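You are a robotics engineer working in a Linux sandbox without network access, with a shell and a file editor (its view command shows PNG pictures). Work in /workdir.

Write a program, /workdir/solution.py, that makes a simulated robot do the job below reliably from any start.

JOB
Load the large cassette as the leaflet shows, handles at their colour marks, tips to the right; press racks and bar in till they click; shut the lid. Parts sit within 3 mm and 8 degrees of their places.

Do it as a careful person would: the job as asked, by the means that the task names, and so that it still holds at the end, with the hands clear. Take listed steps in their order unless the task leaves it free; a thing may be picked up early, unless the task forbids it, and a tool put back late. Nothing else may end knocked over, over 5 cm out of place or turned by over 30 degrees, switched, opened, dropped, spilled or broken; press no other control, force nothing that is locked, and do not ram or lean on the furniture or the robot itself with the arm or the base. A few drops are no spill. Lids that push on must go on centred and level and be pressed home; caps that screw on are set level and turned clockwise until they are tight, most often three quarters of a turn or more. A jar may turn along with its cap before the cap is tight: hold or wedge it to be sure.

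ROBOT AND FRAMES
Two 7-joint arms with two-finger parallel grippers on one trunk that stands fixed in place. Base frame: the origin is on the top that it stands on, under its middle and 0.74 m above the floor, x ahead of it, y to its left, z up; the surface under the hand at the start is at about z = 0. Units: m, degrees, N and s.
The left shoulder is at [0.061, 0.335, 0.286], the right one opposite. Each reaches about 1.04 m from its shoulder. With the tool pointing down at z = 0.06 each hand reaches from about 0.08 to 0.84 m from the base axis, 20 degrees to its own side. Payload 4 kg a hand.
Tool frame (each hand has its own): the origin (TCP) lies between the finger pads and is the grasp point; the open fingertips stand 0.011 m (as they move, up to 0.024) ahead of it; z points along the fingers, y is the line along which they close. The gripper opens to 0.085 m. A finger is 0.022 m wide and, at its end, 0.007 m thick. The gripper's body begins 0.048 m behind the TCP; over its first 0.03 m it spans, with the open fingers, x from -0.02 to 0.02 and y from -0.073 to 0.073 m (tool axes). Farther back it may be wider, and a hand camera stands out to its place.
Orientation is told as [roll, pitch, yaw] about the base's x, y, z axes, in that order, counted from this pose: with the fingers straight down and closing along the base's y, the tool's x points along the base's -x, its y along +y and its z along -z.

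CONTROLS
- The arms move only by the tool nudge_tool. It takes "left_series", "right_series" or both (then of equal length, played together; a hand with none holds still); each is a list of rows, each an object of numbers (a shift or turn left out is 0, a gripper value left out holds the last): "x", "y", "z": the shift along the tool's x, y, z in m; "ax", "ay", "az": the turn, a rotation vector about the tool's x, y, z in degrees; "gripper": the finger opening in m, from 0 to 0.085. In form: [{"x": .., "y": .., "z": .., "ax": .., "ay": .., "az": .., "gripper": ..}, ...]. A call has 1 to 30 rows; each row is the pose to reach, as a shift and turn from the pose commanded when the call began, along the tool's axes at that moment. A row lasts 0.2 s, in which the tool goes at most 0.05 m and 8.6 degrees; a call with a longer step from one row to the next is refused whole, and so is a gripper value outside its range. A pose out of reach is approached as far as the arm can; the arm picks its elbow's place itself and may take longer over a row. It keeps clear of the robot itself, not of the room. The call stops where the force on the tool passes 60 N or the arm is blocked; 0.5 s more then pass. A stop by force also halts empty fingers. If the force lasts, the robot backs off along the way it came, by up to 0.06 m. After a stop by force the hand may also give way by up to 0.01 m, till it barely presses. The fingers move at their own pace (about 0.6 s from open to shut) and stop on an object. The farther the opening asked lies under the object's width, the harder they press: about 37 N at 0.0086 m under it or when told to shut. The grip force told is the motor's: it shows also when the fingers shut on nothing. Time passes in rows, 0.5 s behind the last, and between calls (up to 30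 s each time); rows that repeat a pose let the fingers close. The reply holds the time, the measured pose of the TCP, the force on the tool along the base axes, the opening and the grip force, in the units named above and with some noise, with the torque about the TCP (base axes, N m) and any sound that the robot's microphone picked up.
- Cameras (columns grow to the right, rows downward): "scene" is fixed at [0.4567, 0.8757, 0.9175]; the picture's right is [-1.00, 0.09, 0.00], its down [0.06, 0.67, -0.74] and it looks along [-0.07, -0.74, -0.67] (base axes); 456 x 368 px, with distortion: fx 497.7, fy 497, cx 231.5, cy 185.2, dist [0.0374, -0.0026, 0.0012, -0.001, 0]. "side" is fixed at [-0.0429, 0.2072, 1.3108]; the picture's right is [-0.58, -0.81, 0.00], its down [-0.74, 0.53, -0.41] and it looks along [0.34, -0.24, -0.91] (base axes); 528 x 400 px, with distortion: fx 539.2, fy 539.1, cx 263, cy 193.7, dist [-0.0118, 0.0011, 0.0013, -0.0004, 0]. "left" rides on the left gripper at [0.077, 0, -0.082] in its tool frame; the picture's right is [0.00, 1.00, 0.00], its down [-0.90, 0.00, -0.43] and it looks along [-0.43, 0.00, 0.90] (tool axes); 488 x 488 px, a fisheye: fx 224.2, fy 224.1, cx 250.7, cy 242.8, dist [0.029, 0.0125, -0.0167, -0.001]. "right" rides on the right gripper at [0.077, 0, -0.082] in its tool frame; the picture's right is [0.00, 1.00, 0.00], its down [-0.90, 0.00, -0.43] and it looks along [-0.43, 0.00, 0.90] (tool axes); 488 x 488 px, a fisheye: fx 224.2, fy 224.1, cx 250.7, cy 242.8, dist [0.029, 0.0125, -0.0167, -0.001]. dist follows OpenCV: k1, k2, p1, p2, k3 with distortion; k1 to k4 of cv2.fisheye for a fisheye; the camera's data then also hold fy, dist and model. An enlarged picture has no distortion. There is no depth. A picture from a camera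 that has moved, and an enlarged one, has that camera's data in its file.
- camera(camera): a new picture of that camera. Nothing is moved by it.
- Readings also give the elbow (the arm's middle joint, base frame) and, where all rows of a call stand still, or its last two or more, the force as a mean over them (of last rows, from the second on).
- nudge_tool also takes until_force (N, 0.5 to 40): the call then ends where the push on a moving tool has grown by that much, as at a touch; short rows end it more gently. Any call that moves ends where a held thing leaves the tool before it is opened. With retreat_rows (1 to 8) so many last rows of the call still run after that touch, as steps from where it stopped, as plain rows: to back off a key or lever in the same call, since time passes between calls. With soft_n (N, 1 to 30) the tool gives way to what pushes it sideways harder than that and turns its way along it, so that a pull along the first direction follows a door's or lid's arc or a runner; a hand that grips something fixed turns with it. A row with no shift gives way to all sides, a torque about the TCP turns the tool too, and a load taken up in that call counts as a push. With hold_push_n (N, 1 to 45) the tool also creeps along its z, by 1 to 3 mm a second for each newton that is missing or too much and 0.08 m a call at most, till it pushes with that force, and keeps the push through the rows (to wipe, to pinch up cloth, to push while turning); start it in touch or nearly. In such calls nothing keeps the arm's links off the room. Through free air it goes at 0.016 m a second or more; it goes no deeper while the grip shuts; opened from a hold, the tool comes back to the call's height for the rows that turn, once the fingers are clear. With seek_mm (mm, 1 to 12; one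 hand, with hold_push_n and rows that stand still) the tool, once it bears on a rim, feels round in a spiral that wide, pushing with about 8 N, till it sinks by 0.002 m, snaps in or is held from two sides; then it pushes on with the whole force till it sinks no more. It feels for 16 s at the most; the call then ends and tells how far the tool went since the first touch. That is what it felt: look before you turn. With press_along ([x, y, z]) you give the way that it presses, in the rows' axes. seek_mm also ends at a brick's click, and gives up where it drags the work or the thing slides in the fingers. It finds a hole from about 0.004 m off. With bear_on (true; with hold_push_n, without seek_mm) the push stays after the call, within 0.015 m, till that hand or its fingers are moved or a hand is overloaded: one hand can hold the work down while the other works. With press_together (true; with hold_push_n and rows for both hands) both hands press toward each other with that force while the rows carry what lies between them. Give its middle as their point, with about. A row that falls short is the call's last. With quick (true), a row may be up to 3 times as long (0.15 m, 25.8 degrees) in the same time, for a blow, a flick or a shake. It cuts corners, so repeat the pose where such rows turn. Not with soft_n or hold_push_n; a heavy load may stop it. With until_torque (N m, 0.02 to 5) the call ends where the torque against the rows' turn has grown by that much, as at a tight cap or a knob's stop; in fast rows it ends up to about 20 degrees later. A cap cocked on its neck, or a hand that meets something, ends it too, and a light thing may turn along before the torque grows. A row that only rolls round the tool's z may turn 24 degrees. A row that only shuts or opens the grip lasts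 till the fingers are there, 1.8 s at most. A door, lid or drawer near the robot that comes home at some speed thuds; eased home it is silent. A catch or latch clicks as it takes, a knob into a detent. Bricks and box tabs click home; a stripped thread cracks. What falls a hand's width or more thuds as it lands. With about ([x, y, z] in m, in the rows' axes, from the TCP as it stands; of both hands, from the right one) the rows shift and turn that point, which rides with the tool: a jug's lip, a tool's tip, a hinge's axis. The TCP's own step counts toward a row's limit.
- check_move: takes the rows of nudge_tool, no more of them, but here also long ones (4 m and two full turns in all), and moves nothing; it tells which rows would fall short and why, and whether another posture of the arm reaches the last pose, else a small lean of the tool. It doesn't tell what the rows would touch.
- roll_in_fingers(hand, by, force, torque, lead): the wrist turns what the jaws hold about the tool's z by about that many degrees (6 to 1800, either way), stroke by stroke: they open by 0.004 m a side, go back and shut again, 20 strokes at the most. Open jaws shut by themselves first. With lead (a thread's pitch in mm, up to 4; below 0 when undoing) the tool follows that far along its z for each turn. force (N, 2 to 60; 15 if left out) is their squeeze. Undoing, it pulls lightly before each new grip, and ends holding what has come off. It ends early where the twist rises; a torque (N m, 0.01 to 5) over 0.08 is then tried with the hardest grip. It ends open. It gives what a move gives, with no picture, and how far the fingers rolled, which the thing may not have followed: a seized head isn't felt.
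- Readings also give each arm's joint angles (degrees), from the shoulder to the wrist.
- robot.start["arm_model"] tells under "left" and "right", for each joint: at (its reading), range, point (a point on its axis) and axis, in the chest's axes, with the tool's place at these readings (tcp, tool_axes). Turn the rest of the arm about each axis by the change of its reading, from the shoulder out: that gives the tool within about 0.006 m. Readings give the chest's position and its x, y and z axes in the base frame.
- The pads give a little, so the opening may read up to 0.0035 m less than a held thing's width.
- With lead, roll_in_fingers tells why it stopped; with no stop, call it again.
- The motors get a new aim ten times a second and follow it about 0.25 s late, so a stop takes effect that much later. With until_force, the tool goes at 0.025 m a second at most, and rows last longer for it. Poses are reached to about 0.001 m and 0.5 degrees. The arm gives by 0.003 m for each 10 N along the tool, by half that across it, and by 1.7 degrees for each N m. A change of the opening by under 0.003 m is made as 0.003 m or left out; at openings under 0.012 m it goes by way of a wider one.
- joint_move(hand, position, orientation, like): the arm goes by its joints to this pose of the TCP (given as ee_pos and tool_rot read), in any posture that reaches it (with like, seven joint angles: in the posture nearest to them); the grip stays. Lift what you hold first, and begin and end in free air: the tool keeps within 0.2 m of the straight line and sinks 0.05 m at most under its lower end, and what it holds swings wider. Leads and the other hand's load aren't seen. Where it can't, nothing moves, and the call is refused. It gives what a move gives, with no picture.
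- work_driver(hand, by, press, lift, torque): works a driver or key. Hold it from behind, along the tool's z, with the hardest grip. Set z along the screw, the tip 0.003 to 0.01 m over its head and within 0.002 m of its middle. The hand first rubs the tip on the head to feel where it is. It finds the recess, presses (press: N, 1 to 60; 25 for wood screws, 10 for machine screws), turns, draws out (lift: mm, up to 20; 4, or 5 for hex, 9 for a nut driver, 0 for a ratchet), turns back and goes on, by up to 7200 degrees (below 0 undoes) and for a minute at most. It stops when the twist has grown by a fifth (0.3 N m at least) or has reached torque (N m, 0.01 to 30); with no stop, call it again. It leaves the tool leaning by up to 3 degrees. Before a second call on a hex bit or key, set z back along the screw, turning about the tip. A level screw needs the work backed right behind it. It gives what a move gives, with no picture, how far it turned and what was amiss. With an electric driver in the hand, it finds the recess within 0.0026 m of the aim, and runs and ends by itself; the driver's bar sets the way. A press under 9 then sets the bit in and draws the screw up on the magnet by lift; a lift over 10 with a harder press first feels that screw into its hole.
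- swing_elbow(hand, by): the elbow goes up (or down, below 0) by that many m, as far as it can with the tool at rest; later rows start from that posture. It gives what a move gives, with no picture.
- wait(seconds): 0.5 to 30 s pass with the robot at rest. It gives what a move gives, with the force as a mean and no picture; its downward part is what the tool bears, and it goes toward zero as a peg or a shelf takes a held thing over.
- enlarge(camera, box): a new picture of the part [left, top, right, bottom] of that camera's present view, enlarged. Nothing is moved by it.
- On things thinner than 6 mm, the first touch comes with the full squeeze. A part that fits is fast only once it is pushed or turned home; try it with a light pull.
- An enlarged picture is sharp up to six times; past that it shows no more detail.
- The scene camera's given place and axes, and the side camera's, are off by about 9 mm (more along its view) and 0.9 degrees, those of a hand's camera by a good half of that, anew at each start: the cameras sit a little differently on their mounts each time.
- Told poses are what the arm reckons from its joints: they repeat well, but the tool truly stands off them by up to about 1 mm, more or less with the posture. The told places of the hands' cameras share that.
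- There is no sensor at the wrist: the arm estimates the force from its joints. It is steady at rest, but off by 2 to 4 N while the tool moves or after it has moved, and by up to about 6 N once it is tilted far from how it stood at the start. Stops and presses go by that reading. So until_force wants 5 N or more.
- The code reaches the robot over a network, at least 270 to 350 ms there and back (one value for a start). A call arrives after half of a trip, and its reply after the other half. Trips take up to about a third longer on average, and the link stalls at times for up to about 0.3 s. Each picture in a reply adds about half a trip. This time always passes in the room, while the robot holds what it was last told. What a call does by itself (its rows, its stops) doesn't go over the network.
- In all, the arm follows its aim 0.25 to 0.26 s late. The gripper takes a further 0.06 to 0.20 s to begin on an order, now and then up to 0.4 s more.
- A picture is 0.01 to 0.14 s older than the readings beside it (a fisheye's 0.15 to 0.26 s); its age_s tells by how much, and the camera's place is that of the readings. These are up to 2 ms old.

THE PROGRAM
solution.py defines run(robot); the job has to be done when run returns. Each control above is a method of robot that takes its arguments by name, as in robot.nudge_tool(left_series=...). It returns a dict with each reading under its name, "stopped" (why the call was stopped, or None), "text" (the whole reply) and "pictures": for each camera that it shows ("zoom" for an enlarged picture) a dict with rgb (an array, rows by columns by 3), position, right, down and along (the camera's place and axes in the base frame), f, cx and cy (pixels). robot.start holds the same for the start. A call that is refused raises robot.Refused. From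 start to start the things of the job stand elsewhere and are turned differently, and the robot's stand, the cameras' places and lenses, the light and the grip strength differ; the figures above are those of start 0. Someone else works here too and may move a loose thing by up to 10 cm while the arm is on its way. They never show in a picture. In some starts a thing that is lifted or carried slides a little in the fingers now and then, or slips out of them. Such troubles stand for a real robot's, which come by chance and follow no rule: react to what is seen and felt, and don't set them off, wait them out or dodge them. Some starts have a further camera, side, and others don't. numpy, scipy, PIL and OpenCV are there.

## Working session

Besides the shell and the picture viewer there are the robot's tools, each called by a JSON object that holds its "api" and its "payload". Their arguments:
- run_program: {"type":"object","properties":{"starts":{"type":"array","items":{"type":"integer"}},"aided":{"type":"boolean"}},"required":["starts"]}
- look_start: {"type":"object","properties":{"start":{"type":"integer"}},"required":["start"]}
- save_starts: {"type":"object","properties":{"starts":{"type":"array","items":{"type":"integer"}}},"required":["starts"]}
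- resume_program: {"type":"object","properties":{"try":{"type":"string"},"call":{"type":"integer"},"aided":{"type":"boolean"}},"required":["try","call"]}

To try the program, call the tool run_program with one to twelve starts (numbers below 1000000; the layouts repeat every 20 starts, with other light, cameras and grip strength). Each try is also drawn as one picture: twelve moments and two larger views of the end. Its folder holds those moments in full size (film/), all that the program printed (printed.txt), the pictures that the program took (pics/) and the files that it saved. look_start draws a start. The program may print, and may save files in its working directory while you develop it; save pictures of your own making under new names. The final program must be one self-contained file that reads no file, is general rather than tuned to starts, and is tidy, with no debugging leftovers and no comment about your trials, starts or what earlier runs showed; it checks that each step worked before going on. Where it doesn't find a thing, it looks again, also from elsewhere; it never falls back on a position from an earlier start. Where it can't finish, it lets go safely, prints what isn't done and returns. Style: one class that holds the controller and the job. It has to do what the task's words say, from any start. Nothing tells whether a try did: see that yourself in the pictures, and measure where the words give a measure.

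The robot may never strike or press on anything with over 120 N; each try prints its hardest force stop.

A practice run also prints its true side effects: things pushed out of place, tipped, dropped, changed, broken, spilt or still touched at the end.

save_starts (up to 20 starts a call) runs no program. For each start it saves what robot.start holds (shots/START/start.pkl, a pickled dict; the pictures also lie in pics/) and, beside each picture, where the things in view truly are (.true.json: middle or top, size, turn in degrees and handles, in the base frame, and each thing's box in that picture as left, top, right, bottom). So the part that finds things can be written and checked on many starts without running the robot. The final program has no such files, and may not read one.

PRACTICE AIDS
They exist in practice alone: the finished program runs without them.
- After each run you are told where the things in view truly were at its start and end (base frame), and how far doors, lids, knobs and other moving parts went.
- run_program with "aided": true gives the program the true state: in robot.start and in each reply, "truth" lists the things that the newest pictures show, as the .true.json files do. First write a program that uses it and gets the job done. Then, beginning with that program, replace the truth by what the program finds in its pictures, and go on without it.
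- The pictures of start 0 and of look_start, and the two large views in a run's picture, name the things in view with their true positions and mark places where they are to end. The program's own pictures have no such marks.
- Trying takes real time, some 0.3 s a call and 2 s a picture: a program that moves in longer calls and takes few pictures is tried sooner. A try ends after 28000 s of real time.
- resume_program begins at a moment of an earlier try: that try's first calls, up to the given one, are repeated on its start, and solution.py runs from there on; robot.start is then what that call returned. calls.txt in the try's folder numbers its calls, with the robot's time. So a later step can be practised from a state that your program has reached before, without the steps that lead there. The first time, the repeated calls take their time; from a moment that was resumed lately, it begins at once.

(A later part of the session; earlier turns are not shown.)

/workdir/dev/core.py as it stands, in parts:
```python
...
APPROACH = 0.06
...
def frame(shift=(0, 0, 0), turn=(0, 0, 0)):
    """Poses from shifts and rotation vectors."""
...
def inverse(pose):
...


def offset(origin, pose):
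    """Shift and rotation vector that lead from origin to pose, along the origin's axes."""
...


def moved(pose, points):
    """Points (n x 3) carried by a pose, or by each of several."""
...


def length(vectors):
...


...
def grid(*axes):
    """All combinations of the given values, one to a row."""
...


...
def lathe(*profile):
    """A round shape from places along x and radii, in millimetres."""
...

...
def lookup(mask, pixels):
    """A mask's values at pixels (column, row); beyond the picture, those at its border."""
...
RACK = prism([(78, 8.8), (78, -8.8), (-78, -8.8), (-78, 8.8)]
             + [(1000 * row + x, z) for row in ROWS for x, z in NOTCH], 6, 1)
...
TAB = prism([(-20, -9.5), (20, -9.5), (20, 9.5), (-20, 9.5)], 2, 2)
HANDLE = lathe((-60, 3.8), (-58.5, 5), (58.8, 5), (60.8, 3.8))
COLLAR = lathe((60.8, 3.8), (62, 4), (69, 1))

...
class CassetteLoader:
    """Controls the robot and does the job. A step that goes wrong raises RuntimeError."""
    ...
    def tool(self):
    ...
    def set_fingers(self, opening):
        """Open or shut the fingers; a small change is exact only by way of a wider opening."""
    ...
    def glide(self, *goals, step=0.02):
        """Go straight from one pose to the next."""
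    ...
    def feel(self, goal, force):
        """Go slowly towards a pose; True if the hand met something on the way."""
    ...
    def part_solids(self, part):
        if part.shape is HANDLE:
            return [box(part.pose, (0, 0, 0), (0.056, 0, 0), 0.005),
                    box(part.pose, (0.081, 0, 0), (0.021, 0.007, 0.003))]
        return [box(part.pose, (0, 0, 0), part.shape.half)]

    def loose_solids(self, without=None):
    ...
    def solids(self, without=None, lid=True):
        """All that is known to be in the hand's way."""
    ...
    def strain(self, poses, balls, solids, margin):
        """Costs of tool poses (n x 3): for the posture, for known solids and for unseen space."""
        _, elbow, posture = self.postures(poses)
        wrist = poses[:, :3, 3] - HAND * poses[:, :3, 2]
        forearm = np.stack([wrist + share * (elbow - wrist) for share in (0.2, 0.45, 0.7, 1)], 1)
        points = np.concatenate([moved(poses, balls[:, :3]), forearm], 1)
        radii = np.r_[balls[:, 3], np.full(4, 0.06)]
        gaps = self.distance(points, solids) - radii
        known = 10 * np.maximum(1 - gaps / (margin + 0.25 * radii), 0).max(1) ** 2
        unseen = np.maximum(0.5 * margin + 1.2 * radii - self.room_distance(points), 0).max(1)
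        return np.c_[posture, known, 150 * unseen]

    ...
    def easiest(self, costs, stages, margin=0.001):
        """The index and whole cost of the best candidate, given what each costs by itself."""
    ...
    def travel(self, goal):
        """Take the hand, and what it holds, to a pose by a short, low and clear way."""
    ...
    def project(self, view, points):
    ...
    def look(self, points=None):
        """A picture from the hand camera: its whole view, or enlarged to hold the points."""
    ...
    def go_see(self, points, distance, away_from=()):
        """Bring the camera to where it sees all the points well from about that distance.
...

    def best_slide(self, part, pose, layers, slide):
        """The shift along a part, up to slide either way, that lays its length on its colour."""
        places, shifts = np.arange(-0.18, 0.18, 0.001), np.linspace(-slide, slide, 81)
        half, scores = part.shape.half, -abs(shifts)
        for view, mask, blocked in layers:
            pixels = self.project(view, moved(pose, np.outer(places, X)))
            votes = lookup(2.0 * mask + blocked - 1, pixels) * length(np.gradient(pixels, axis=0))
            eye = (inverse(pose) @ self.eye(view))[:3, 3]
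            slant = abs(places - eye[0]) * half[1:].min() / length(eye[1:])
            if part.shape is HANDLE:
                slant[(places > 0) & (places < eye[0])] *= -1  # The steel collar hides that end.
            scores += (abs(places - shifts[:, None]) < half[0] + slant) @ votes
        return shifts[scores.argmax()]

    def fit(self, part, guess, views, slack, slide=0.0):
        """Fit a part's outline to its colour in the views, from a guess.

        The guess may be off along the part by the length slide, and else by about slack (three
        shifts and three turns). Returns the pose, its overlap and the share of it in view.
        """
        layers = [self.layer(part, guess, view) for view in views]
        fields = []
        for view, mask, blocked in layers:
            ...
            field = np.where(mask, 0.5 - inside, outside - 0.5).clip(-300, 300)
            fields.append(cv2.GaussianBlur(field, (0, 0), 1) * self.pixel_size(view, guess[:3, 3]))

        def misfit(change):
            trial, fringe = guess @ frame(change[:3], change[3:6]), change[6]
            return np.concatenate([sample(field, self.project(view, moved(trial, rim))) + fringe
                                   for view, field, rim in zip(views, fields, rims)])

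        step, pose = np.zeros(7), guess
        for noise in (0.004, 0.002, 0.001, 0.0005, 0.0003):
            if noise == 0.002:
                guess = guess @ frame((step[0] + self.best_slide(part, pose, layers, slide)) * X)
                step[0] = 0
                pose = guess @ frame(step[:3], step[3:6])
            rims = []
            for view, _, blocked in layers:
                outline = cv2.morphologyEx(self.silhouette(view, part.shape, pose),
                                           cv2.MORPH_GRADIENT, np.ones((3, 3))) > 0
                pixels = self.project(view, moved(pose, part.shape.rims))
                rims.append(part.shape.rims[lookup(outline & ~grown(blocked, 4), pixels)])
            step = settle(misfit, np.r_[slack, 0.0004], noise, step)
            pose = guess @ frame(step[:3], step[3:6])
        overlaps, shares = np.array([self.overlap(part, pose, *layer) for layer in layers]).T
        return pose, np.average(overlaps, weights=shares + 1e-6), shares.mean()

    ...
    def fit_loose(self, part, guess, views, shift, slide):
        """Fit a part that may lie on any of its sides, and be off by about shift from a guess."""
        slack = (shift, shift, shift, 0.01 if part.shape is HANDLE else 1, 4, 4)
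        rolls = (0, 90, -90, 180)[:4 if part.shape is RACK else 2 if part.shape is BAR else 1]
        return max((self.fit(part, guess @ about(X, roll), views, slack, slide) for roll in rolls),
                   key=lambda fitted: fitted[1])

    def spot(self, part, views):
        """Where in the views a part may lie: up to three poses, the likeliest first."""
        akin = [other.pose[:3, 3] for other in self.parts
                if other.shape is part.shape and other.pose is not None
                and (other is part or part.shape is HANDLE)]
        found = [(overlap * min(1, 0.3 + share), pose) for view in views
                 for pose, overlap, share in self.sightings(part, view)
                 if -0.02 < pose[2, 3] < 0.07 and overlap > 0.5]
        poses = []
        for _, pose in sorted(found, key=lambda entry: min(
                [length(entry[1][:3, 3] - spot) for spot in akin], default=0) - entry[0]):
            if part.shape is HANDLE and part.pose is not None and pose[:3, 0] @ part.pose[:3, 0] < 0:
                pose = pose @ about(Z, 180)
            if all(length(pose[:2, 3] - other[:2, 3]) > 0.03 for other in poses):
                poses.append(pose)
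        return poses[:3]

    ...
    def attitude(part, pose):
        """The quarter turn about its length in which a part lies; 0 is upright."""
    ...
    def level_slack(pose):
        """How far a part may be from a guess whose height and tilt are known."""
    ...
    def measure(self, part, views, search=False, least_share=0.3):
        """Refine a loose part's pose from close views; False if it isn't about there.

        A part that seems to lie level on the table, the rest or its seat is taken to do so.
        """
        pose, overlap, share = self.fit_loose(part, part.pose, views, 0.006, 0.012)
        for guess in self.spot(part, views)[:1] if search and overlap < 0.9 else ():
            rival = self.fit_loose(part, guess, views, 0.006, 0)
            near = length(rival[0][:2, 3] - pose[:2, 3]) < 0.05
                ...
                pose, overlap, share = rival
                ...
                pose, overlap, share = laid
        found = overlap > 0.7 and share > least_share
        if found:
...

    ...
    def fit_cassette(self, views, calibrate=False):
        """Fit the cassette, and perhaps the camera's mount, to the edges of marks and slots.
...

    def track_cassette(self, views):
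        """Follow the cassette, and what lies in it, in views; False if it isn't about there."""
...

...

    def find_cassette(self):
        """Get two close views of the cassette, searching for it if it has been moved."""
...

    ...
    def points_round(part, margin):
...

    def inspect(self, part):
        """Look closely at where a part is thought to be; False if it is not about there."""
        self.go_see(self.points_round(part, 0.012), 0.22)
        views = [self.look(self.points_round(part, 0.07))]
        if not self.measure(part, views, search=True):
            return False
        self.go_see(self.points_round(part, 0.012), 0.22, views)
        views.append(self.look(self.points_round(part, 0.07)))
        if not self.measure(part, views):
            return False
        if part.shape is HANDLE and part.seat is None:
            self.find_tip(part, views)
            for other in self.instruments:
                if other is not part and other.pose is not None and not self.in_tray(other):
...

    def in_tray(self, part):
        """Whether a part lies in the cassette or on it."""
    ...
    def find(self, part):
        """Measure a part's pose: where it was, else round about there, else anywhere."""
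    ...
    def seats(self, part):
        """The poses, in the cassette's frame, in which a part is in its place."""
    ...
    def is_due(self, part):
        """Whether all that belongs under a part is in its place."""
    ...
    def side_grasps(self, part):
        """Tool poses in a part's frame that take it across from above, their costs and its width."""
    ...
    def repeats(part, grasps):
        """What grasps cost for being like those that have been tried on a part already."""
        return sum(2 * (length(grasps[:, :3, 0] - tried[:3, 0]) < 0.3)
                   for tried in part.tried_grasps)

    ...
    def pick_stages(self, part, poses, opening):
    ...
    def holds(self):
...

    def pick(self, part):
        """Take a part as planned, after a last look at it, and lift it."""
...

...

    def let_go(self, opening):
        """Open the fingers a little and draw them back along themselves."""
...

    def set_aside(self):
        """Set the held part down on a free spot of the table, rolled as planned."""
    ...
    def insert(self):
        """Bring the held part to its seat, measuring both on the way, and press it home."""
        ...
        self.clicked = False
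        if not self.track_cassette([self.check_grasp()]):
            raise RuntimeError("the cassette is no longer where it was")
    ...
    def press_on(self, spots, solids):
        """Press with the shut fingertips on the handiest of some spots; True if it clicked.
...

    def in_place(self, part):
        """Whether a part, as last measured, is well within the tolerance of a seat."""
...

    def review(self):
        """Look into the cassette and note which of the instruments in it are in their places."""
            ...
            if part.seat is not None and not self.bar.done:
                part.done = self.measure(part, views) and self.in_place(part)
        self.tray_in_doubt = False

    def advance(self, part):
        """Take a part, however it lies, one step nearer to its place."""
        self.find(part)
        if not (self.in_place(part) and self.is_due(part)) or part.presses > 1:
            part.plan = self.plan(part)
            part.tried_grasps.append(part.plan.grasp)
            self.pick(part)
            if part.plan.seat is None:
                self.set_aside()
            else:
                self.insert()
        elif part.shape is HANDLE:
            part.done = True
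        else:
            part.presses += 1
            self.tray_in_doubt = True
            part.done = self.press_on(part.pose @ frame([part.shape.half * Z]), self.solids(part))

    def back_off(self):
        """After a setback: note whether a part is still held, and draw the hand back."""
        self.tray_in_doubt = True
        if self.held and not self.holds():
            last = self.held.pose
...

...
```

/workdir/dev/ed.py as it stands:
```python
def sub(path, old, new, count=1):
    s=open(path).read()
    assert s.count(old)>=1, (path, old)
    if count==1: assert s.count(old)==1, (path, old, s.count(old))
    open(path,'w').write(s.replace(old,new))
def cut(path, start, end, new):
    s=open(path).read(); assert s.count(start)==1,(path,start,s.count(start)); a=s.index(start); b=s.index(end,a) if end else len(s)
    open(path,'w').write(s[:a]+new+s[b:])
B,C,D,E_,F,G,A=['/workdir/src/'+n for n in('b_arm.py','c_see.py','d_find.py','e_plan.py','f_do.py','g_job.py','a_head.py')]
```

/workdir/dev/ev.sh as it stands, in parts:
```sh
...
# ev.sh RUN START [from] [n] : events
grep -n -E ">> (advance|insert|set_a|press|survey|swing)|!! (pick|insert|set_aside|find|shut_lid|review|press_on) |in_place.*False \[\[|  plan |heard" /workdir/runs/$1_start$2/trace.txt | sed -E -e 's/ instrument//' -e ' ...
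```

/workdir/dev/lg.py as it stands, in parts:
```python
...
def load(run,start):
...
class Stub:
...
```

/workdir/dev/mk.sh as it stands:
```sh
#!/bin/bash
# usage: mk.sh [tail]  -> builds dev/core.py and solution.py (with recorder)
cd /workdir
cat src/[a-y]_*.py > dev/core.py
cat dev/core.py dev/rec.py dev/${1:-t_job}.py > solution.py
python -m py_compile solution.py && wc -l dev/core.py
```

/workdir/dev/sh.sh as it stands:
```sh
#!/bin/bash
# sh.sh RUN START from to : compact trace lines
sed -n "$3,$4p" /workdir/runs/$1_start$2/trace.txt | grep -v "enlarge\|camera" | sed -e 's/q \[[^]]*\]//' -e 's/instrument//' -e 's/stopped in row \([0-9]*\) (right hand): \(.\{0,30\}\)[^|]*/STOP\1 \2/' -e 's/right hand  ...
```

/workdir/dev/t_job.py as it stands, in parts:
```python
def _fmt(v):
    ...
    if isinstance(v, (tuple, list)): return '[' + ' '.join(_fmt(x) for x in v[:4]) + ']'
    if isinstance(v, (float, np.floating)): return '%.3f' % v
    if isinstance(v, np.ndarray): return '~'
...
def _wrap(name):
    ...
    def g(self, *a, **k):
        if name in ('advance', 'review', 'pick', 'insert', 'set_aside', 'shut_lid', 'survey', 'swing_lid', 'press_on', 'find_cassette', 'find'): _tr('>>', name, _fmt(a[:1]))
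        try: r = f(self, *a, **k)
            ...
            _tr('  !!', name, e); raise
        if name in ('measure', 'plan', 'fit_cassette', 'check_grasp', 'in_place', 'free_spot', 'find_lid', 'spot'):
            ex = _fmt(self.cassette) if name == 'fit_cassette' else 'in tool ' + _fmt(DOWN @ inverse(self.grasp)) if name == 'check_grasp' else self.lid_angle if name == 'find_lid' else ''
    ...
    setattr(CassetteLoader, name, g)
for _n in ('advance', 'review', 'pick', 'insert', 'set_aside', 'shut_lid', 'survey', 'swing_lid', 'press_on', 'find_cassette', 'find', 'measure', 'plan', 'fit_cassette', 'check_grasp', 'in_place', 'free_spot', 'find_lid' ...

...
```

View /workdir/v/a.png

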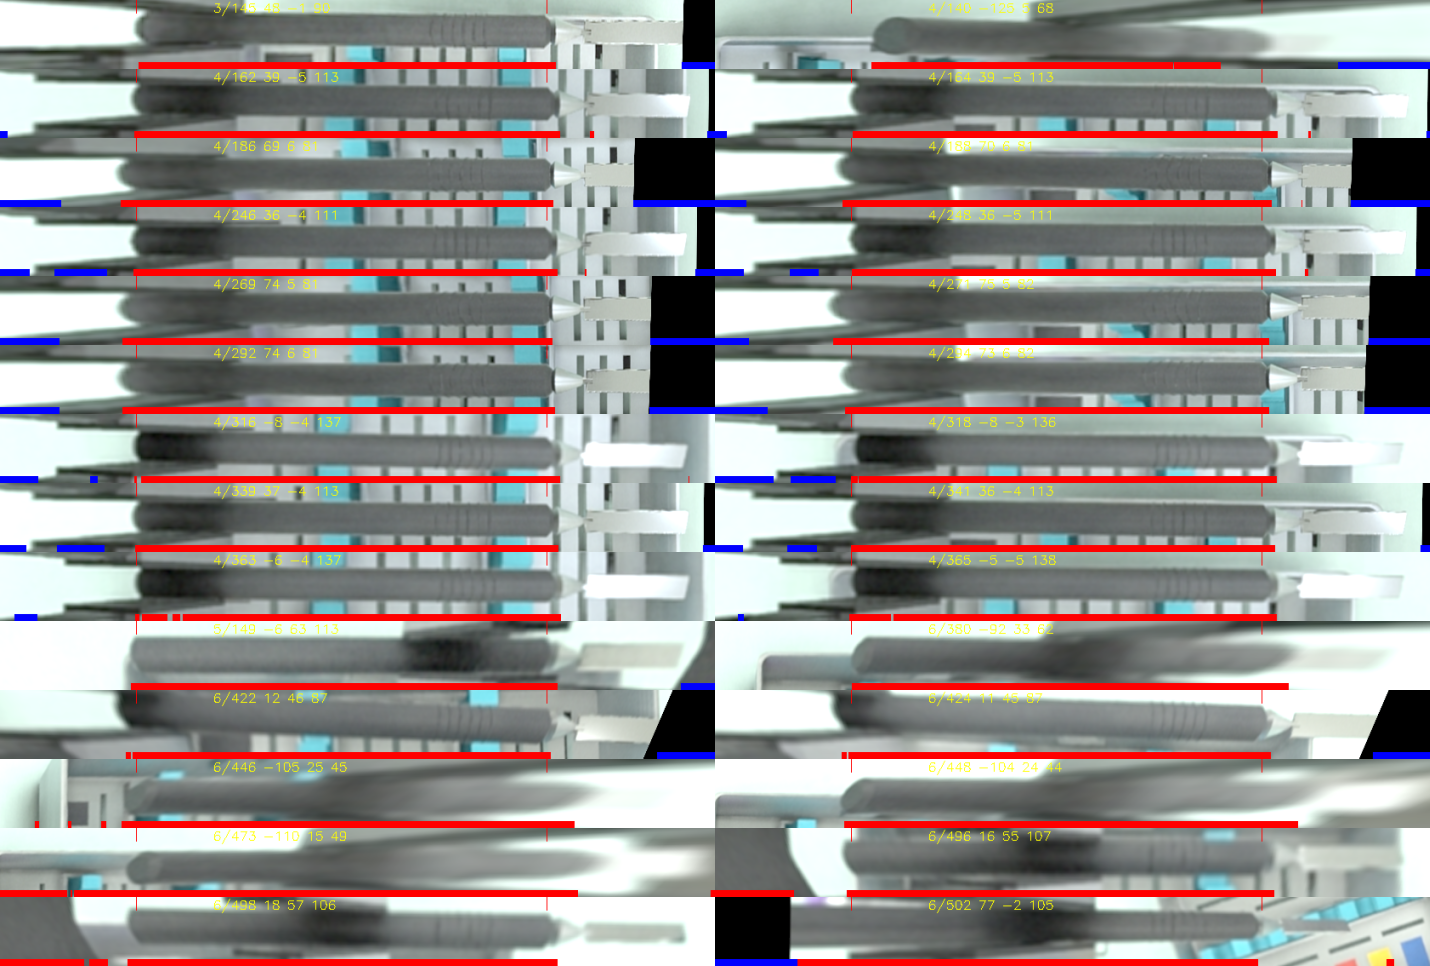

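```bash
cd /workdir/dev; cat > t17.py <<'EOF'
from lg import *
for st in ('3','5','9','7'):
    log=load('015',st); s=CassetteLoader(Stub(log[0][2])); E=[];S=[]
    for n,(name,kw,rep) in enumerate(log[1:],1):
        if isinstance(rep,str) or 'right_ee_pos' not in rep: continue
        before=s.tool; s.reading=rep
        r=kw.get('right_series')
        if r and 'x' in r[-1] and not rep['stopped']:
            goal=before@frame([r[-1][k] for k in 'xyz'],[r[-1][k] for k in ('ax','ay','az')])
            if 'until_force' in kw: E.append((s.tool[:3,3]-goal[:3,3])*1000)
        elif r and 'x' not in r[-1]: S.append((s.tool[:3,3]-before[:3,3])*1000)
    E=np.array(E); S=np.array(S); print(st,len(E),'feel err rms',E.std(0).round(2),E.mean(0).round(2),'max',abs(E).max(0).round(1),' fingers-only move rms',S.std(0).round(2))
EOF
python t17.py; ./ev.sh 015 7 0 200 | grep -v "advance\|heard\|>> insert" | head -50; ./ev.sh 015 3 0 200 | tail -12;  ./ev.sh 015 9 0 200 | head -32
```

```text
3 26 feel err rms [0.4  0.58 0.74] [0.03 0.1  0.45] max [1.  1.3 2.5]  fingers-only move rms [0.32 0.37 0.6 ]
5 23 feel err rms [0.56 0.38 0.72] [0.09 0.03 0.37] max [1.6 0.9 1.6]  fingers-only move rms [0.26 0.3  0.55]
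9 28 feel err rms [0.35 0.48 0.63] [ 0.17 -0.07  0.4 ] max [0.8 0.9 1.7]  fingers-only move rms [0.26 0.3  0.41]
7 25 feel err rms [0.31 0.45 0.45] [0.11 0.16 0.31] max [0.7 1.4 1.3]  fingers-only move rms [0.35 0.53 0.32]
4:>> survey []
44: plan c=5 seat .037 y90 r0 roll=0 g=P(-.008 .000 .024 y180 p-20 r180) 
90: plan c=1 seat -.037 y-90 r0 roll=0 g=P(.020 .000 .023 y180 p-10 r180) 
143: plan c=5 seat -.015 y0 r-14 roll=0 g=P(-.003 .005 .020 y-175 p-19 r-165) 
175: off black [[3.8,0.6,0.0,0.0,-0.0,0.1]] 
185: off black [[3.4,0.9,0.0,0.0,-0.0,0.2]] 
186: plan c=2 seat -.015 y0 r0 roll=0 g=P(-.003 .010 .018 y9 p17 r150) 
218: off black [[-2.8,0.4,0.0,0.0,-0.0,0.3]] 
228: off black [[-15.2,0.4,0.0,-0.0,-0.0,-0.0]] 
229: plan c=2 seat -.015 y0 r0 roll=0 g=P(-.039 .005 .019 y-2 p-9 r165) 
260: off black [[-2.7,1.7,0.0,0.0,0.0,-0.3]] 
270: off black [[-14.6,1.4,-0.0,0.0,0.0,-0.7]] 
271: plan c=3 seat -.015 y0 r0 roll=0 g=P(.033 .010 .018 y170 p17 r-150) 
277: !! pick the black is no longer where it was
289: off black [[-2.8,1.9,0.0,-0.0,-0.0,-0.2]] 
299: off black [[-15.3,0.9,-0.0,0.0,0.0,-0.7]] 
300: plan c=4 seat -.015 y0 r0 roll=0 g=P(-.039 .002 .020 y-1 p-9 r172) 
305: !! pick the black is no longer where it was
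316: off black [[-4.9,1.4,0.0,0.0,0.0,-0.3]] 
326: off black [[-3.1,0.8,0.0,0.0,0.0,-0.2]] 
327: plan c=4 seat -.015 y0 r0 roll=0 g=P(.033 .010 .018 y170 p17 r-150) 
373: plan c=7 seat -.015 y0 r14 roll=0 g=P(.004 -.005 .019 y2 p-9 r-165) 
423: plan c=2 seat -.015 y0 r0 roll=0 g=P(.006 .000 .021 y180 p-20 r180) 
471: plan c=1 seat -.015 y0 r0 roll=0 g=P(.004 .000 .020 y-0 p-10 r180) 
522: plan c=1 seat -.015 y0 r0 roll=0 g=P(.009 .000 .020 y180 p10 r180) 
573: plan c=3 seat -.015 y0 r0 roll=0 g=P(.009 .000 .020 y-0 p-10 r180) 
586: !! insert stopped in row 13 (right hand): the held thing left the tool; the commanded pose is now the measured one
616: plan c=5 seat -.015 y0 r0 roll=0 g=P(-.039 .000 .022 y-0 p-10 r180) 
667: plan c=1 seat .000 y-90 r0 roll=0 g=P(.000 .000 .020 y180 p0 r180) 
705:>> swing_lid []
717:>> press_on [~]
558:>> insert []
569: !! insert the holding bar does not go in
580: off black [[-14.5,0.4,-0.0,-0.0,-0.0,-0.2]] 
591:>> set_aside []
602:>> advance [black P(.311 -.472 .019 y-5 p0 r0)]
612:>> advance [holding bar P(.335 -.595 .005 y15 p0 r0)]
621: plan c=0 seat .000 y-90 r0 roll=0 g=P(.004 .000 .022 y-0 p-10 r180) 
633:>> insert []
643:#371 heard: snap
658:>> swing_lid []
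670:>> press_on [~]
678:#398 heard: click
4:>> survey []
35:>> advance [first rack P(.155 -.561 -.001 y105 p-0 r90)]
44: plan c=2 seat=None roll=18 g=P(-.000 .021 .018 y-90 p80 r-180) 
55:>> set_aside []
67:>> advance [first rack P(.650 -.245 .008 y180 p0 r0)]
76: plan c=0 seat -.037 y-90 r0 roll=0 g=P(.000 .000 .022 y180 p0 r180) 
88:>> insert []
101:#67 heard: snap
113:>> advance [second rack P(.180 -.387 .003 y119 p-0 r179)]
123: plan c=9 seat=None roll=90 g=P(-.012 .024 .000 y-150 p-0 r-90) 
136:>> set_aside []
146:>> advance [second rack P(.265 -.385 .006 y90 p0 r90)]
155: plan c=0 seat=None roll=18 g=P(-.000 .021 .018 y-90 p80 r-180) 
166:>> set_aside []
177:>> advance [second rack P(.650 -.245 .008 y180 p0 r0)]
186: plan c=0 seat .037 y-90 r0 roll=0 g=P(.000 .000 .022 y180 p0 r180) 
194: !! pick the fingers missed the second rack
204:>> advance [second rack P(.647 -.248 .008 y179 p-0 r-0)]
214: plan c=1 seat .037 y-90 r0 roll=0 g=P(.008 .000 .024 y180 p20 r180) 
226:>> insert []
238:#155 heard: snap
250:>> advance [black P(.317 -.014 .004 y74 p-1 r0)]
265: plan c=5 seat -.015 y0 r-7 roll=0 g=P(-.008 .002 .021 y-177 p-19 r-172) 
276:>> insert []
295: off black [[4.5,-0.3,0.0,0.0,0.0,-0.1]] 
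296:>> advance [black P(.432 -.257 .019 y-166 p-0 r0)]
305: off black [[4.5,-0.3,0.0,0.0,0.0,-0.3]] 
306: plan c=4 seat -.015 y0 r-7 roll=0 g=P(.028 .010 .018 y170 p17 r-150) 
319:>> insert []
338:>> advance [blue P(.352 -.028 .019 y73 p0 r-0)]
352: plan c=2 seat -.015 y0 r7 roll=0 g=P(.010 -.008 .016 y180 p0 r152) 
363:>> insert []
```

```bash
cd /workdir/dev; ./sh.sh 015 3 544 572 170; python tk.py 015 3 318 336 "holding bar"; ./sh.sh 015 9 186 196 170; python tk.py 015 9 118 135 "rack"
```

```text
   measure holding bar P(0.4527 -0.6088 0.0050 y52.6 p-0.0 r0.0) -> True  ov=0.91/1.00
   in_place holding bar P(0.4527 -0.6088 0.0050 y52.6 p-0.0 r0.0) -> False [] 
   plan holding bar P(0.4527 -0.6088 0.0050 y52.6 p-0.0 r0.0) -> plan c=0.2 seat=P(0.0000 0.0000 0.0294 y-90.0 p0.0 r0.0) roll=0 g=P(0.0042 0.0000 0.0220 y180.0 p10.0 r18
>> pick [holding bar P(0.4527 -0.6088 0.0050 y52.6 p-0.0 r0.0)]
#317 t=635 [0.461,-0.5966,0.0867] [0.0,10.2,52.7] F [-0.4,-0.8,-0.1] g 0.0155  
#318 swing t=637 [0.4608,-0.5969,0.0864] [0.0,10.1,52.8] F [-0.3,-2.0,1.3] g 0.0155  oor
#319 t=638 [0.4609,-0.5969,0.0864] [0.0,10.1,52.8] F [-0.3,-2.0,1.3] g 0.0256  
#321 t=640 [0.4578,-0.6009,0.0565] [0.1,10.1,52.8] F [0.0,-0.6,1.0] g 0.0256  
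#322 t=643 [0.4547,-0.6046,0.0272] [0.0,10.1,52.3] F [-0.4,-1.3,0.5] g 0.0256  
#323 t=644 [0.4554,-0.6054,0.0272] [0.0,10.1,52.3] F [-0.6,-0.4,0.4] g 0.014  
#324 t=647 [0.4585,-0.5995,0.0788] [-0.1,9.8,52.7] F [-0.1,-0.2,-0.2] g 0.014  
   check_grasp  -> . in tool P(-0.0002 0.0006 -0.0228 y0.2 p9.6 r0.0) ov=0.94/1.00
>> insert []
#326 t=650 [0.4199,-0.536,0.0895] [3.8,-0.5,125.1] F [-0.7,-0.5,1.0] g 0.014  
#327 t=653 [0.3816,-0.475,0.1018] [-4.3,0.1,-161.5] F [-0.7,-3.2,-0.6] g 0.014  
#328 t=656 [0.3465,-0.4171,0.1118] [-0.3,9.8,-96.1] F [0.1,-2.0,-0.6] g 0.014  
#329 swing t=659 [0.3458,-0.4172,0.1114] [-0.3,9.8,-96.2] F [-0.5,-0.9,0.1] g 0.014  oor
   check_grasp  -> . in tool P(0.0003 0.0007 -0.0219 y0.3 p8.4 r-0.1) ov=0.96/1.00
   fit_cassette  -> 0.780 P(0.3476 -0.4137 0.0000 y-5.6 p0.0 r0.0) 
#331 t=661 [0.3468,-0.4168,0.0709] [0.3,8.5,-95.6] F [1.2,-1.8,2.6] g 0.014  
#332 t=665 [0.3467,-0.4195,0.0601] [-0.1,7.9,-96.2] F [0.8,-1.0,0.1] g 0.014  
#333 t=666 [0.3463,-0.4192,0.0571] [0.2,7.9,-95.9] F [-1.5,0.1,2.4] g 0.014  STOP4 the force on the tool changed 
  !! insert the holding bar does not go in
  !! advance the holding bar does not go in
#334 t=668 [0.3461,-0.4201,0.1071] [-0.1,8.3,-95.9] F [-1.3,-0.3,0.4] g 0.014  
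>> review []
318 orange holding bar [0.452, -0.609, 0.005] 142.0 0 cas [ 124.8 -183.     5. ]
324 orange holding bar [0.456, -0.603, 0.056] 143.0 0 cas [ 128.2 -176.6   56. ]
326 orange holding bar [0.419, -0.537, 0.067] -145.0 11 cas [  84.5 -114.8   67. ]
327 orange holding bar [0.381, -0.473, 0.079] -71.0 11 cas [ 40.  -55.1  79. ]
328 orange holding bar [0.347, -0.413, 0.09] -6.0 0 cas [-0.1  1.  90. ]
329 orange holding bar [0.346, -0.413, 0.089] -6.0 0 cas [-1.1  0.9 89. ]
331 orange holding bar [0.347, -0.413, 0.049] -6.0 2 cas [-0.1  1.  49. ]
332 orange holding bar [0.347, -0.416, 0.038] -6.0 2 cas [ 0.2 -2.  38. ]
333 orange holding bar [0.347, -0.415, 0.035] -6.0 3 cas [ 0.1 -1.  35. ]
334 orange holding bar [0.346, -0.416, 0.085] -6.0 3 cas [-0.8 -2.1 85. ]
335 orange holding bar [0.347, -0.489, 0.163] 0.0 11 cas [  7.8 -74.6 163. ]
   plan second rack P(0.6478 -0.2479 0.0088 y179.8 p-0.0 r-0.0) -> plan c=0.0 seat=P(0.0370 0.0000 0.0148 y-90.0 p0.0 r0.0) roll=0 g=P(0.0000 0.0000 0.0223 y180.0 p0.0 r1
>> pick [second rack P(0.6478 -0.2479 0.0088 y179.8 p-0.0 r-0.0)]
#122 t=233 [0.6477,-0.248,0.0897] [0.4,-0.2,-180.0] F [-1.0,0.9,0.4] g 0.0184  
#123 t=234 [0.6477,-0.2481,0.09] [0.3,-0.2,-179.9] F [-0.9,1.0,0.4] g 0.0235  
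#125 t=236 [0.6468,-0.2485,0.0612] [-0.1,0.0,179.3] F [-1.1,0.2,0.2] g 0.0235  
#126 t=239 [0.6475,-0.2478,0.0308] [-0.1,0.0,179.8] F [-0.5,0.4,1.2] g 0.0235  
#127 t=240 [0.6474,-0.2479,0.0308] [-0.1,0.0,179.8] F [-0.5,0.4,1.2] g 0.0  
  !! pick the fingers missed the second rack
  !! advance the fingers missed the second rack
#128 t=242 [0.6478,-0.2478,0.0812] [-0.1,0.0,179.8] F [-0.3,1.2,-0.7] g 0.0  
118 notched rack [0.648, -0.247, 0.009] -90.0 0 cas [-222.1  -22.9    9. ]
118 notched rack [0.474, -0.314, 0.015] -166.0 0 cas [-37.1  -0.   15. ]
125 notched rack [0.666, -0.317, 0.009] -97.0 0 cas [-222.7   49.3    9. ]
```

```bash
cd /workdir/dev; cp -r ../src src_015; cat > e1.py <<'EOF'
from ed import *
sub(A,'''HANDLE = lathe((-60, 3.8), (-58.5, 5), (58.8, 5), (60.8, 3.8))
COLLAR = lathe((60.8, 3.8), (62, 4), (69, 1))''','''HANDLE = lathe((-60, 3.8), (-58.5, 5), (59.5, 5), (61.8, 4))
COLLAR = lathe((61.8, 4), (69, 1))''')
sub(B,'''        return np.c_[posture, known, 150 * unseen]''','''        return np.c_[posture, known, 150 * unseen + (unseen / 0.012) ** 2]''')
cut(C,'    def best_slide(','    def fit(self','''    def best_slide(self, part, pose, layers, slide):
        """The shift along a part, up to slide either way, that lays its length on its colour."""
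        places, shifts = np.arange(-0.18, 0.18, 0.00025), np.linspace(-slide, slide, 81)
        rear, front = np.sort(part.shape.vertices[:, 0])[[0, -1]] + shifts[:, None, None].T[0].T
        scores = -abs(shifts)
        for view, _, blocked in layers:
            pixels = self.project(view, moved(pose, np.outer(places, X)))
            votes = (2.0 * lookup(view.masks[part.colour], pixels) - 1) * ~lookup(blocked, pixels)
            eye = (inverse(pose) @ self.eye(view))[:3, 3]
            slant = abs(places - eye[0]) * 0.004 / length(eye[1:])
            if part.shape is HANDLE:
                slant[(places > 0) & (places < eye[0])] *= -1  # The steel collar hides that end.
            covered = (places + slant > rear) & (places - slant < front)
            scores += covered @ (votes * length(np.gradient(pixels, axis=0)))
        return shifts[scores.argmax()]

''')
sub(C,'''rear, front = np.sort(part.shape.vertices[:, 0])[[0, -1]] + shifts[:, None, None].T[0].T''','''rear, front = (end(part.shape.vertices[:, 0]) + shifts[:, None] for end in (min, max))''')
sub(C,'''        step, pose = np.zeros(7), guess
''','''        if part.shape is HANDLE:
            # Its outline tells nothing of its roll, and less of its place along x than its ends do.
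            slack = np.multiply(slack, (0.01, 1, 1, 0.01, 1, 1))
        step, pose = np.zeros(7), guess
''')
sub(C,'''        overlaps, shares = np.array([self.overlap''','''        if part.shape is HANDLE:
            pose = pose @ frame(self.best_slide(part, pose, layers, 0.004) * X)
        overlaps, shares = np.array([self.overlap''')
sub(C,'''slack = (shift, shift, shift, 0.01 if part.shape is HANDLE else 1, 4, 4)''','''slack = (shift, shift, shift, 1, 4, 4)''')
sub(C,'''        poses = []
        for _, pose in sorted(''','''        taken = [rack.pose for rack in self.racks
                 if part.shape is RACK and rack is not part and rack.pose is not None]
        poses = []
        for _, pose in sorted(''')
sub(C,'''for other in poses):
                poses.append''','''for other in poses + taken):
                poses.append''')
sub(C,'found = overlap > 0.7 and share','found = overlap > 0.62 and share')
cut(D,'    def track_cassette(','    def find_cassette(','''    def track_cassette(self, views, distrust=0 * X):
        """Follow the cassette, and what lies in it, in views; False if it isn't about there.

        A small shift along the direction distrust is put down to the views' slant.
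        """
        before = self.cassette
        if self.fit_cassette(views) < 0.55:
            self.cassette = before
            return False
        shift = (self.cassette - before)[:3, 3] @ distrust
        if abs(shift) < 0.005:
            self.cassette = frame(-shift * distrust) @ self.cassette
        self.carry_contents(before)
        return True

    def carry_contents(self, before):
        for part in self.parts:
            if part.seat is not None and part.pose is not None:
                part.pose = self.cassette @ inverse(before) @ part.pose

''')
cut(D,'    def inspect(','        if part.shape is HANDLE and part.seat is None','''    def inspect(self, part):
        """Look closely at where a part is thought to be; False if it is not about there."""
        views = []
        for search in (True, False):
            self.go_see(self.points_round(part, 0.012), 0.22, views)
            if self.in_tray(part):
                views.append(self.look(self.points_round(part, 0.02)))
                self.track_cassette(views)
            else:
                views.append(self.look(self.points_round(part, 0.07)))
            if not self.measure(part, views, search):
                return False
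''')
sub(E_,'''        return sum(2 * (length(grasps[:, :3, 0] - tried[:3, 0]) < 0.3)
                   for tried in part.tried_grasps)''','''        return 2 * sum(length(grasps[:, :3, 0] - tried[:3, 0]) < 0.3
                       for tried in part.tried_grasps) ** 2''')
cut(F,'    def pick(','    def let_go(','''    def close_on(self, part, goal, width, squeeze=0.0):
        """Go in to a pose, feeling for the last of the way, and shut the fingers on a part."""
        self.glide(goal @ frame(-0.03 * Z), step=0.015)
        self.feel(goal, 9)
        if length(offset(goal, self.tool)[:3]) > 0.004:
            raise RuntimeError(f"the fingers met something by the {part.name}")
        self.set_fingers(squeeze)
        if abs(self.reading["right_grip_width"] + 0.0004 - width) > 0.0024:
            raise RuntimeError(f"the fingers missed the {part.name}")

    def pick(self, part):
        """Take a part as planned, after a last look at it, and lift it."""
        plan = part.plan
        self.travel(part.pose @ plan.grasp @ frame(-APPROACH * Z))
        self.set_fingers(plan.opening)
        view = self.look(self.points_round(part, 0.02))
        pose, overlap, _ = self.fit(part, part.pose, [view], self.level_slack(part.pose), 0.008)
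        change = offset(part.pose, pose)
        if overlap < 0.55 or length(change[:3]) > 0.008 or length(change[3:]) > 6:
            raise RuntimeError(f"the {part.name} is no longer where it was")
        part.pose, goal = pose, pose @ plan.grasp
        self.close_on(part, goal, plan.width, plan.squeeze)
        self.held, self.grasp, part.seat, part.presses = part, plan.grasp, None, 0
        lifted = frame(0.012 * Z) @ goal
        self.glide(lifted, lifted @ frame(-0.04 * Z), step=0.01)
        self.check_grasp()

    def check_grasp(self):
        """Look how the held part sits in the fingers now; returns the view.

        Its tilt and its depth in the fingers stay as they were, unless it has clearly slipped.
        """
        part = self.held
        view = self.look(moved(self.tool, grid((-0.04, 0.11), (-0.08, 0.08), (0, 0.06))))
        if not self.holds():
            raise RuntimeError(f"the {part.name} has slipped out")
        axes = abs(self.grasp[:3, :3])
        for depth, tilt in ((0.002, 4), (0.00005, 0.05)):
            slack = np.r_[axes @ (0.005, 0.001, depth), axes @ (0.7, tilt, 0.7)]
            if axes[0, 1] < 0.5:
                slack[2] = depth
            pose, overlap, _ = self.fit(part, part.pose, [view], slack, 0.07 * (1 - axes[0, 1]))
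            change = offset(part.pose, pose)
            if length(change[1:3]) > 0.003 or length(change[3:]) > 3:
                break
        if overlap > 0.65:
            part.pose, self.grasp = pose, inverse(pose) @ view.told @ inverse(self.mount)
        return view

''')
sub(F,'''        if not self.track_cassette([self.check_grasp()]):''','''        if not self.track_cassette([self.check_grasp()], (self.cassette @ plan.seat)[:3, 0]):''')
cut(F,'    def in_place(','    def review(','''    def slide_along(self, part, distance):
        """Shift an instrument along the notches in which it lies."""
        grasps, costs, width = self.side_grasps(part)
        opening, shift = width + 0.006, frame(distance * part.pose[:3, 0])
        stages = [stage for pose in (part.pose, shift @ part.pose)
                  for stage in self.pick_stages(part, pose @ grasps, opening)]
        grasp = grasps[self.easiest(costs, stages)[0]]
        part.tried_grasps.append(grasp)
        self.travel(part.pose @ grasp @ frame(-APPROACH * Z))
        self.set_fingers(opening)
        self.tray_in_doubt = True
        self.close_on(part, part.pose @ grasp, width)
        start, lift = self.tool, frame(0.0015 * Z)
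        self.glide(lift @ start, shift @ lift @ start, shift @ start, step=0.003)
        part.pose = shift @ part.pose
        self.let_go(width + 0.005)

    def seat_error(self, part):
        """How far a part, as last measured, lies along a seat from its middle; else infinity."""
        for seat in self.seats(part):
            error = offset(self.cassette @ seat, part.pose)
            if (abs(error[0]) < 0.02 and length(error[1:3]) < 0.003 and length(error[4:]) < 4
                    and self.attitude(part, part.pose) == 0):
                part.seat = seat
                return error[0]
        return np.inf

''')
sub(F,'''                part.done = self.measure(part, views) and self.in_place(part)
''','''                limit = 0.0024 if part.done else 0.0017
                part.done = self.measure(part, views) and abs(self.seat_error(part)) < limit
''')
cut(F,'    def advance(','    def back_off(','''    def advance(self, part):
        """Take a part, however it lies, one step nearer to its place."""
        self.find(part)
        error = self.seat_error(part) if self.is_due(part) else np.inf
        if part.shape is HANDLE and abs(error) < 0.0012:
            part.done = True
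        elif part.shape is HANDLE and np.isfinite(error):
            self.slide_along(part, -error)
        elif abs(error) < 0.002 and part.presses < 2:
            part.presses += 1
            self.tray_in_doubt = True
            part.done = self.press_on(part.pose @ frame([part.shape.half * Z]), self.solids(part))
        else:
            part.plan = self.plan(part)
            part.tried_grasps.append(part.plan.grasp)
            self.pick(part)
            if part.plan.seat is None:
                self.set_aside()
            else:
                self.insert()

''')
EOF
python e1.py
python - <<'EOF'
import re
s=open('/workdir/dev/t_job.py').read()
s=s.replace("'in_place'","'seat_error'").replace("'swing_lid', 'press_on', 'find_cassette', 'find')","'swing_lid', 'press_on', 'slide_along', 'find_cassette', 'find')").replace("'swing_lid', 'press_on', 'find_cassette', 'find', 'measure'","'swing_lid', 'press_on', 'slide_along', 'find_cassette', 'find', 'measure'")
s=s.replace("return '%.3f' % v","return '%.4f' % v")
open('/workdir/dev/t_job.py','w').write(s)
s=open('/workdir/dev/pe.py').read().replace('in_place','seat_error'); open('/workdir/dev/pe.py','w').write(s)
s=open('/workdir/dev/ev.sh').read()
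s=s.replace('in_place.*False \\[\\[','seat_error.*-> (inf \\[\\[|-?0.0(0[2-9]|1))').replace('press|survey','press|slide|survey').replace('review|press_on)','review|press_on|slide_along)').replace("s/in_place ([a-z ]*) P\\([^)]*\\) -> False/off \\1/","s/seat_error ([a-z ]*) P\\([^)]*\\) -> [^ ]*/off \\1/")
open('/workdir/dev/ev.sh','w').write(s)
EOF
./mk.sh; cat ev.sh | head -3 | cut -c1-400; python t14.py | head -22
```

```text
1597 dev/core.py
#!/bin/bash
# ev.sh RUN START [from] [n] : events
grep -n -E ">> (advance|insert|set_a|press|slide|survey|swing)|!! (pick|insert|set_aside|find|shut_lid|review|press_on|slide_along) |seat_error.*-> (inf \[\[|-?0.0(0[2-9]|1))|  plan |heard" /workdir/runs/$1_start$2/trace.txt | sed -E -e 's/ instrument//' -e 's/plan ([a-z ]*) P\([^)]*\) -> plan/plan/' -e 's/seat_error ([a-z ]*) P\([^)]*\) -> [^ ]*/off \1/' -e 's/#([0-9]*) .*(heard.*)/#\1 \2/' -e 's
first rack [ 0.2829 -0.5316  0.006 ]
second rack [ 0.2791 -0.5228  0.0039]
black instrument [0.2268 0.0475 0.0135]
purple instrument [0.1948 0.0479 0.0179]
green instrument [0.2928 0.0447 0.0144]
red instrument [0.1627 0.0488 0.0189]
yellow instrument [0.3245 0.0431 0.0206]
blue instrument [0.2609 0.0453 0.0216]
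holding bar [ 0.1822 -0.4518  0.0032]
24.1 3.6 [ 0.1325 20.3743  0.    ] [0.0198 0.     0.    ] [ 0.333  -0.5111  0.03   -3.7784  9.2587 22.2   ]
24.5 4.3 [ 0.8289 19.3062  0.    ] [0.4974 0.     0.    ] [ 0.3368 -0.5096  0.0307 -7.5568 18.5174 22.2   ]
25.4 5.6 [ 1.4435 18.4177  0.    ] [1.054 0.    0.   ] [  0.3403  -0.5082   0.0307 -11.3352  27.7761  22.2   ]
27.1 1.9 [ 0.0958 25.106   0.    ] [0.0008 0.     0.    ] [ 0.3099 -0.5206  0.03   -3.7784  9.2587 22.2   ]
27.1 2.0 [ 0.    25.106  0.   ] [0. 0. 0.] [   0.3099   -0.5206    0.03     -3.7784    9.2587 -157.8   ]
0.0 [ 0.      0.     20.4217] [ 0.      0.     14.3371] [  0.29    -0.5489   0.0277   9.2587   3.7784 112.2   ]
0.5 [ 0.    0.   16.75] [0.     0.     9.0878] [  0.2892  -0.5471   0.0289   4.6294   1.8892 112.2   ]
1.0 [1.5146 0.     8.9601] [0.     0.     3.3421] [  0.2885  -0.5452   0.03     0.      -0.     112.2   ]
2.5 [ 0.      0.     14.8619] [ 0.     0.    14.731] [  0.3131  -0.5395   0.0277   9.2587   3.7784 112.2   ]
3.0 [ 0.      0.     11.6657] [ 0.      0.     12.5485] [  0.3124  -0.5377   0.0289   4.6294   1.8892 112.2   ]
3.5 [0.8725 0.     5.9372] [0.     0.     5.7591] [  0.3116  -0.5358   0.03     0.      -0.     112.2   ]
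2.5 [ 0.      0.     31.3931] [ 0.      0.     29.1925] [  0.2668  -0.5584   0.0277   9.2587   3.7784 112.2   ]
3.0 [ 0.      0.     24.9406] [ 0.      0.     17.8817] [  0.2661  -0.5566   0.0289   4.6294   1.8892 112.2   ]
```

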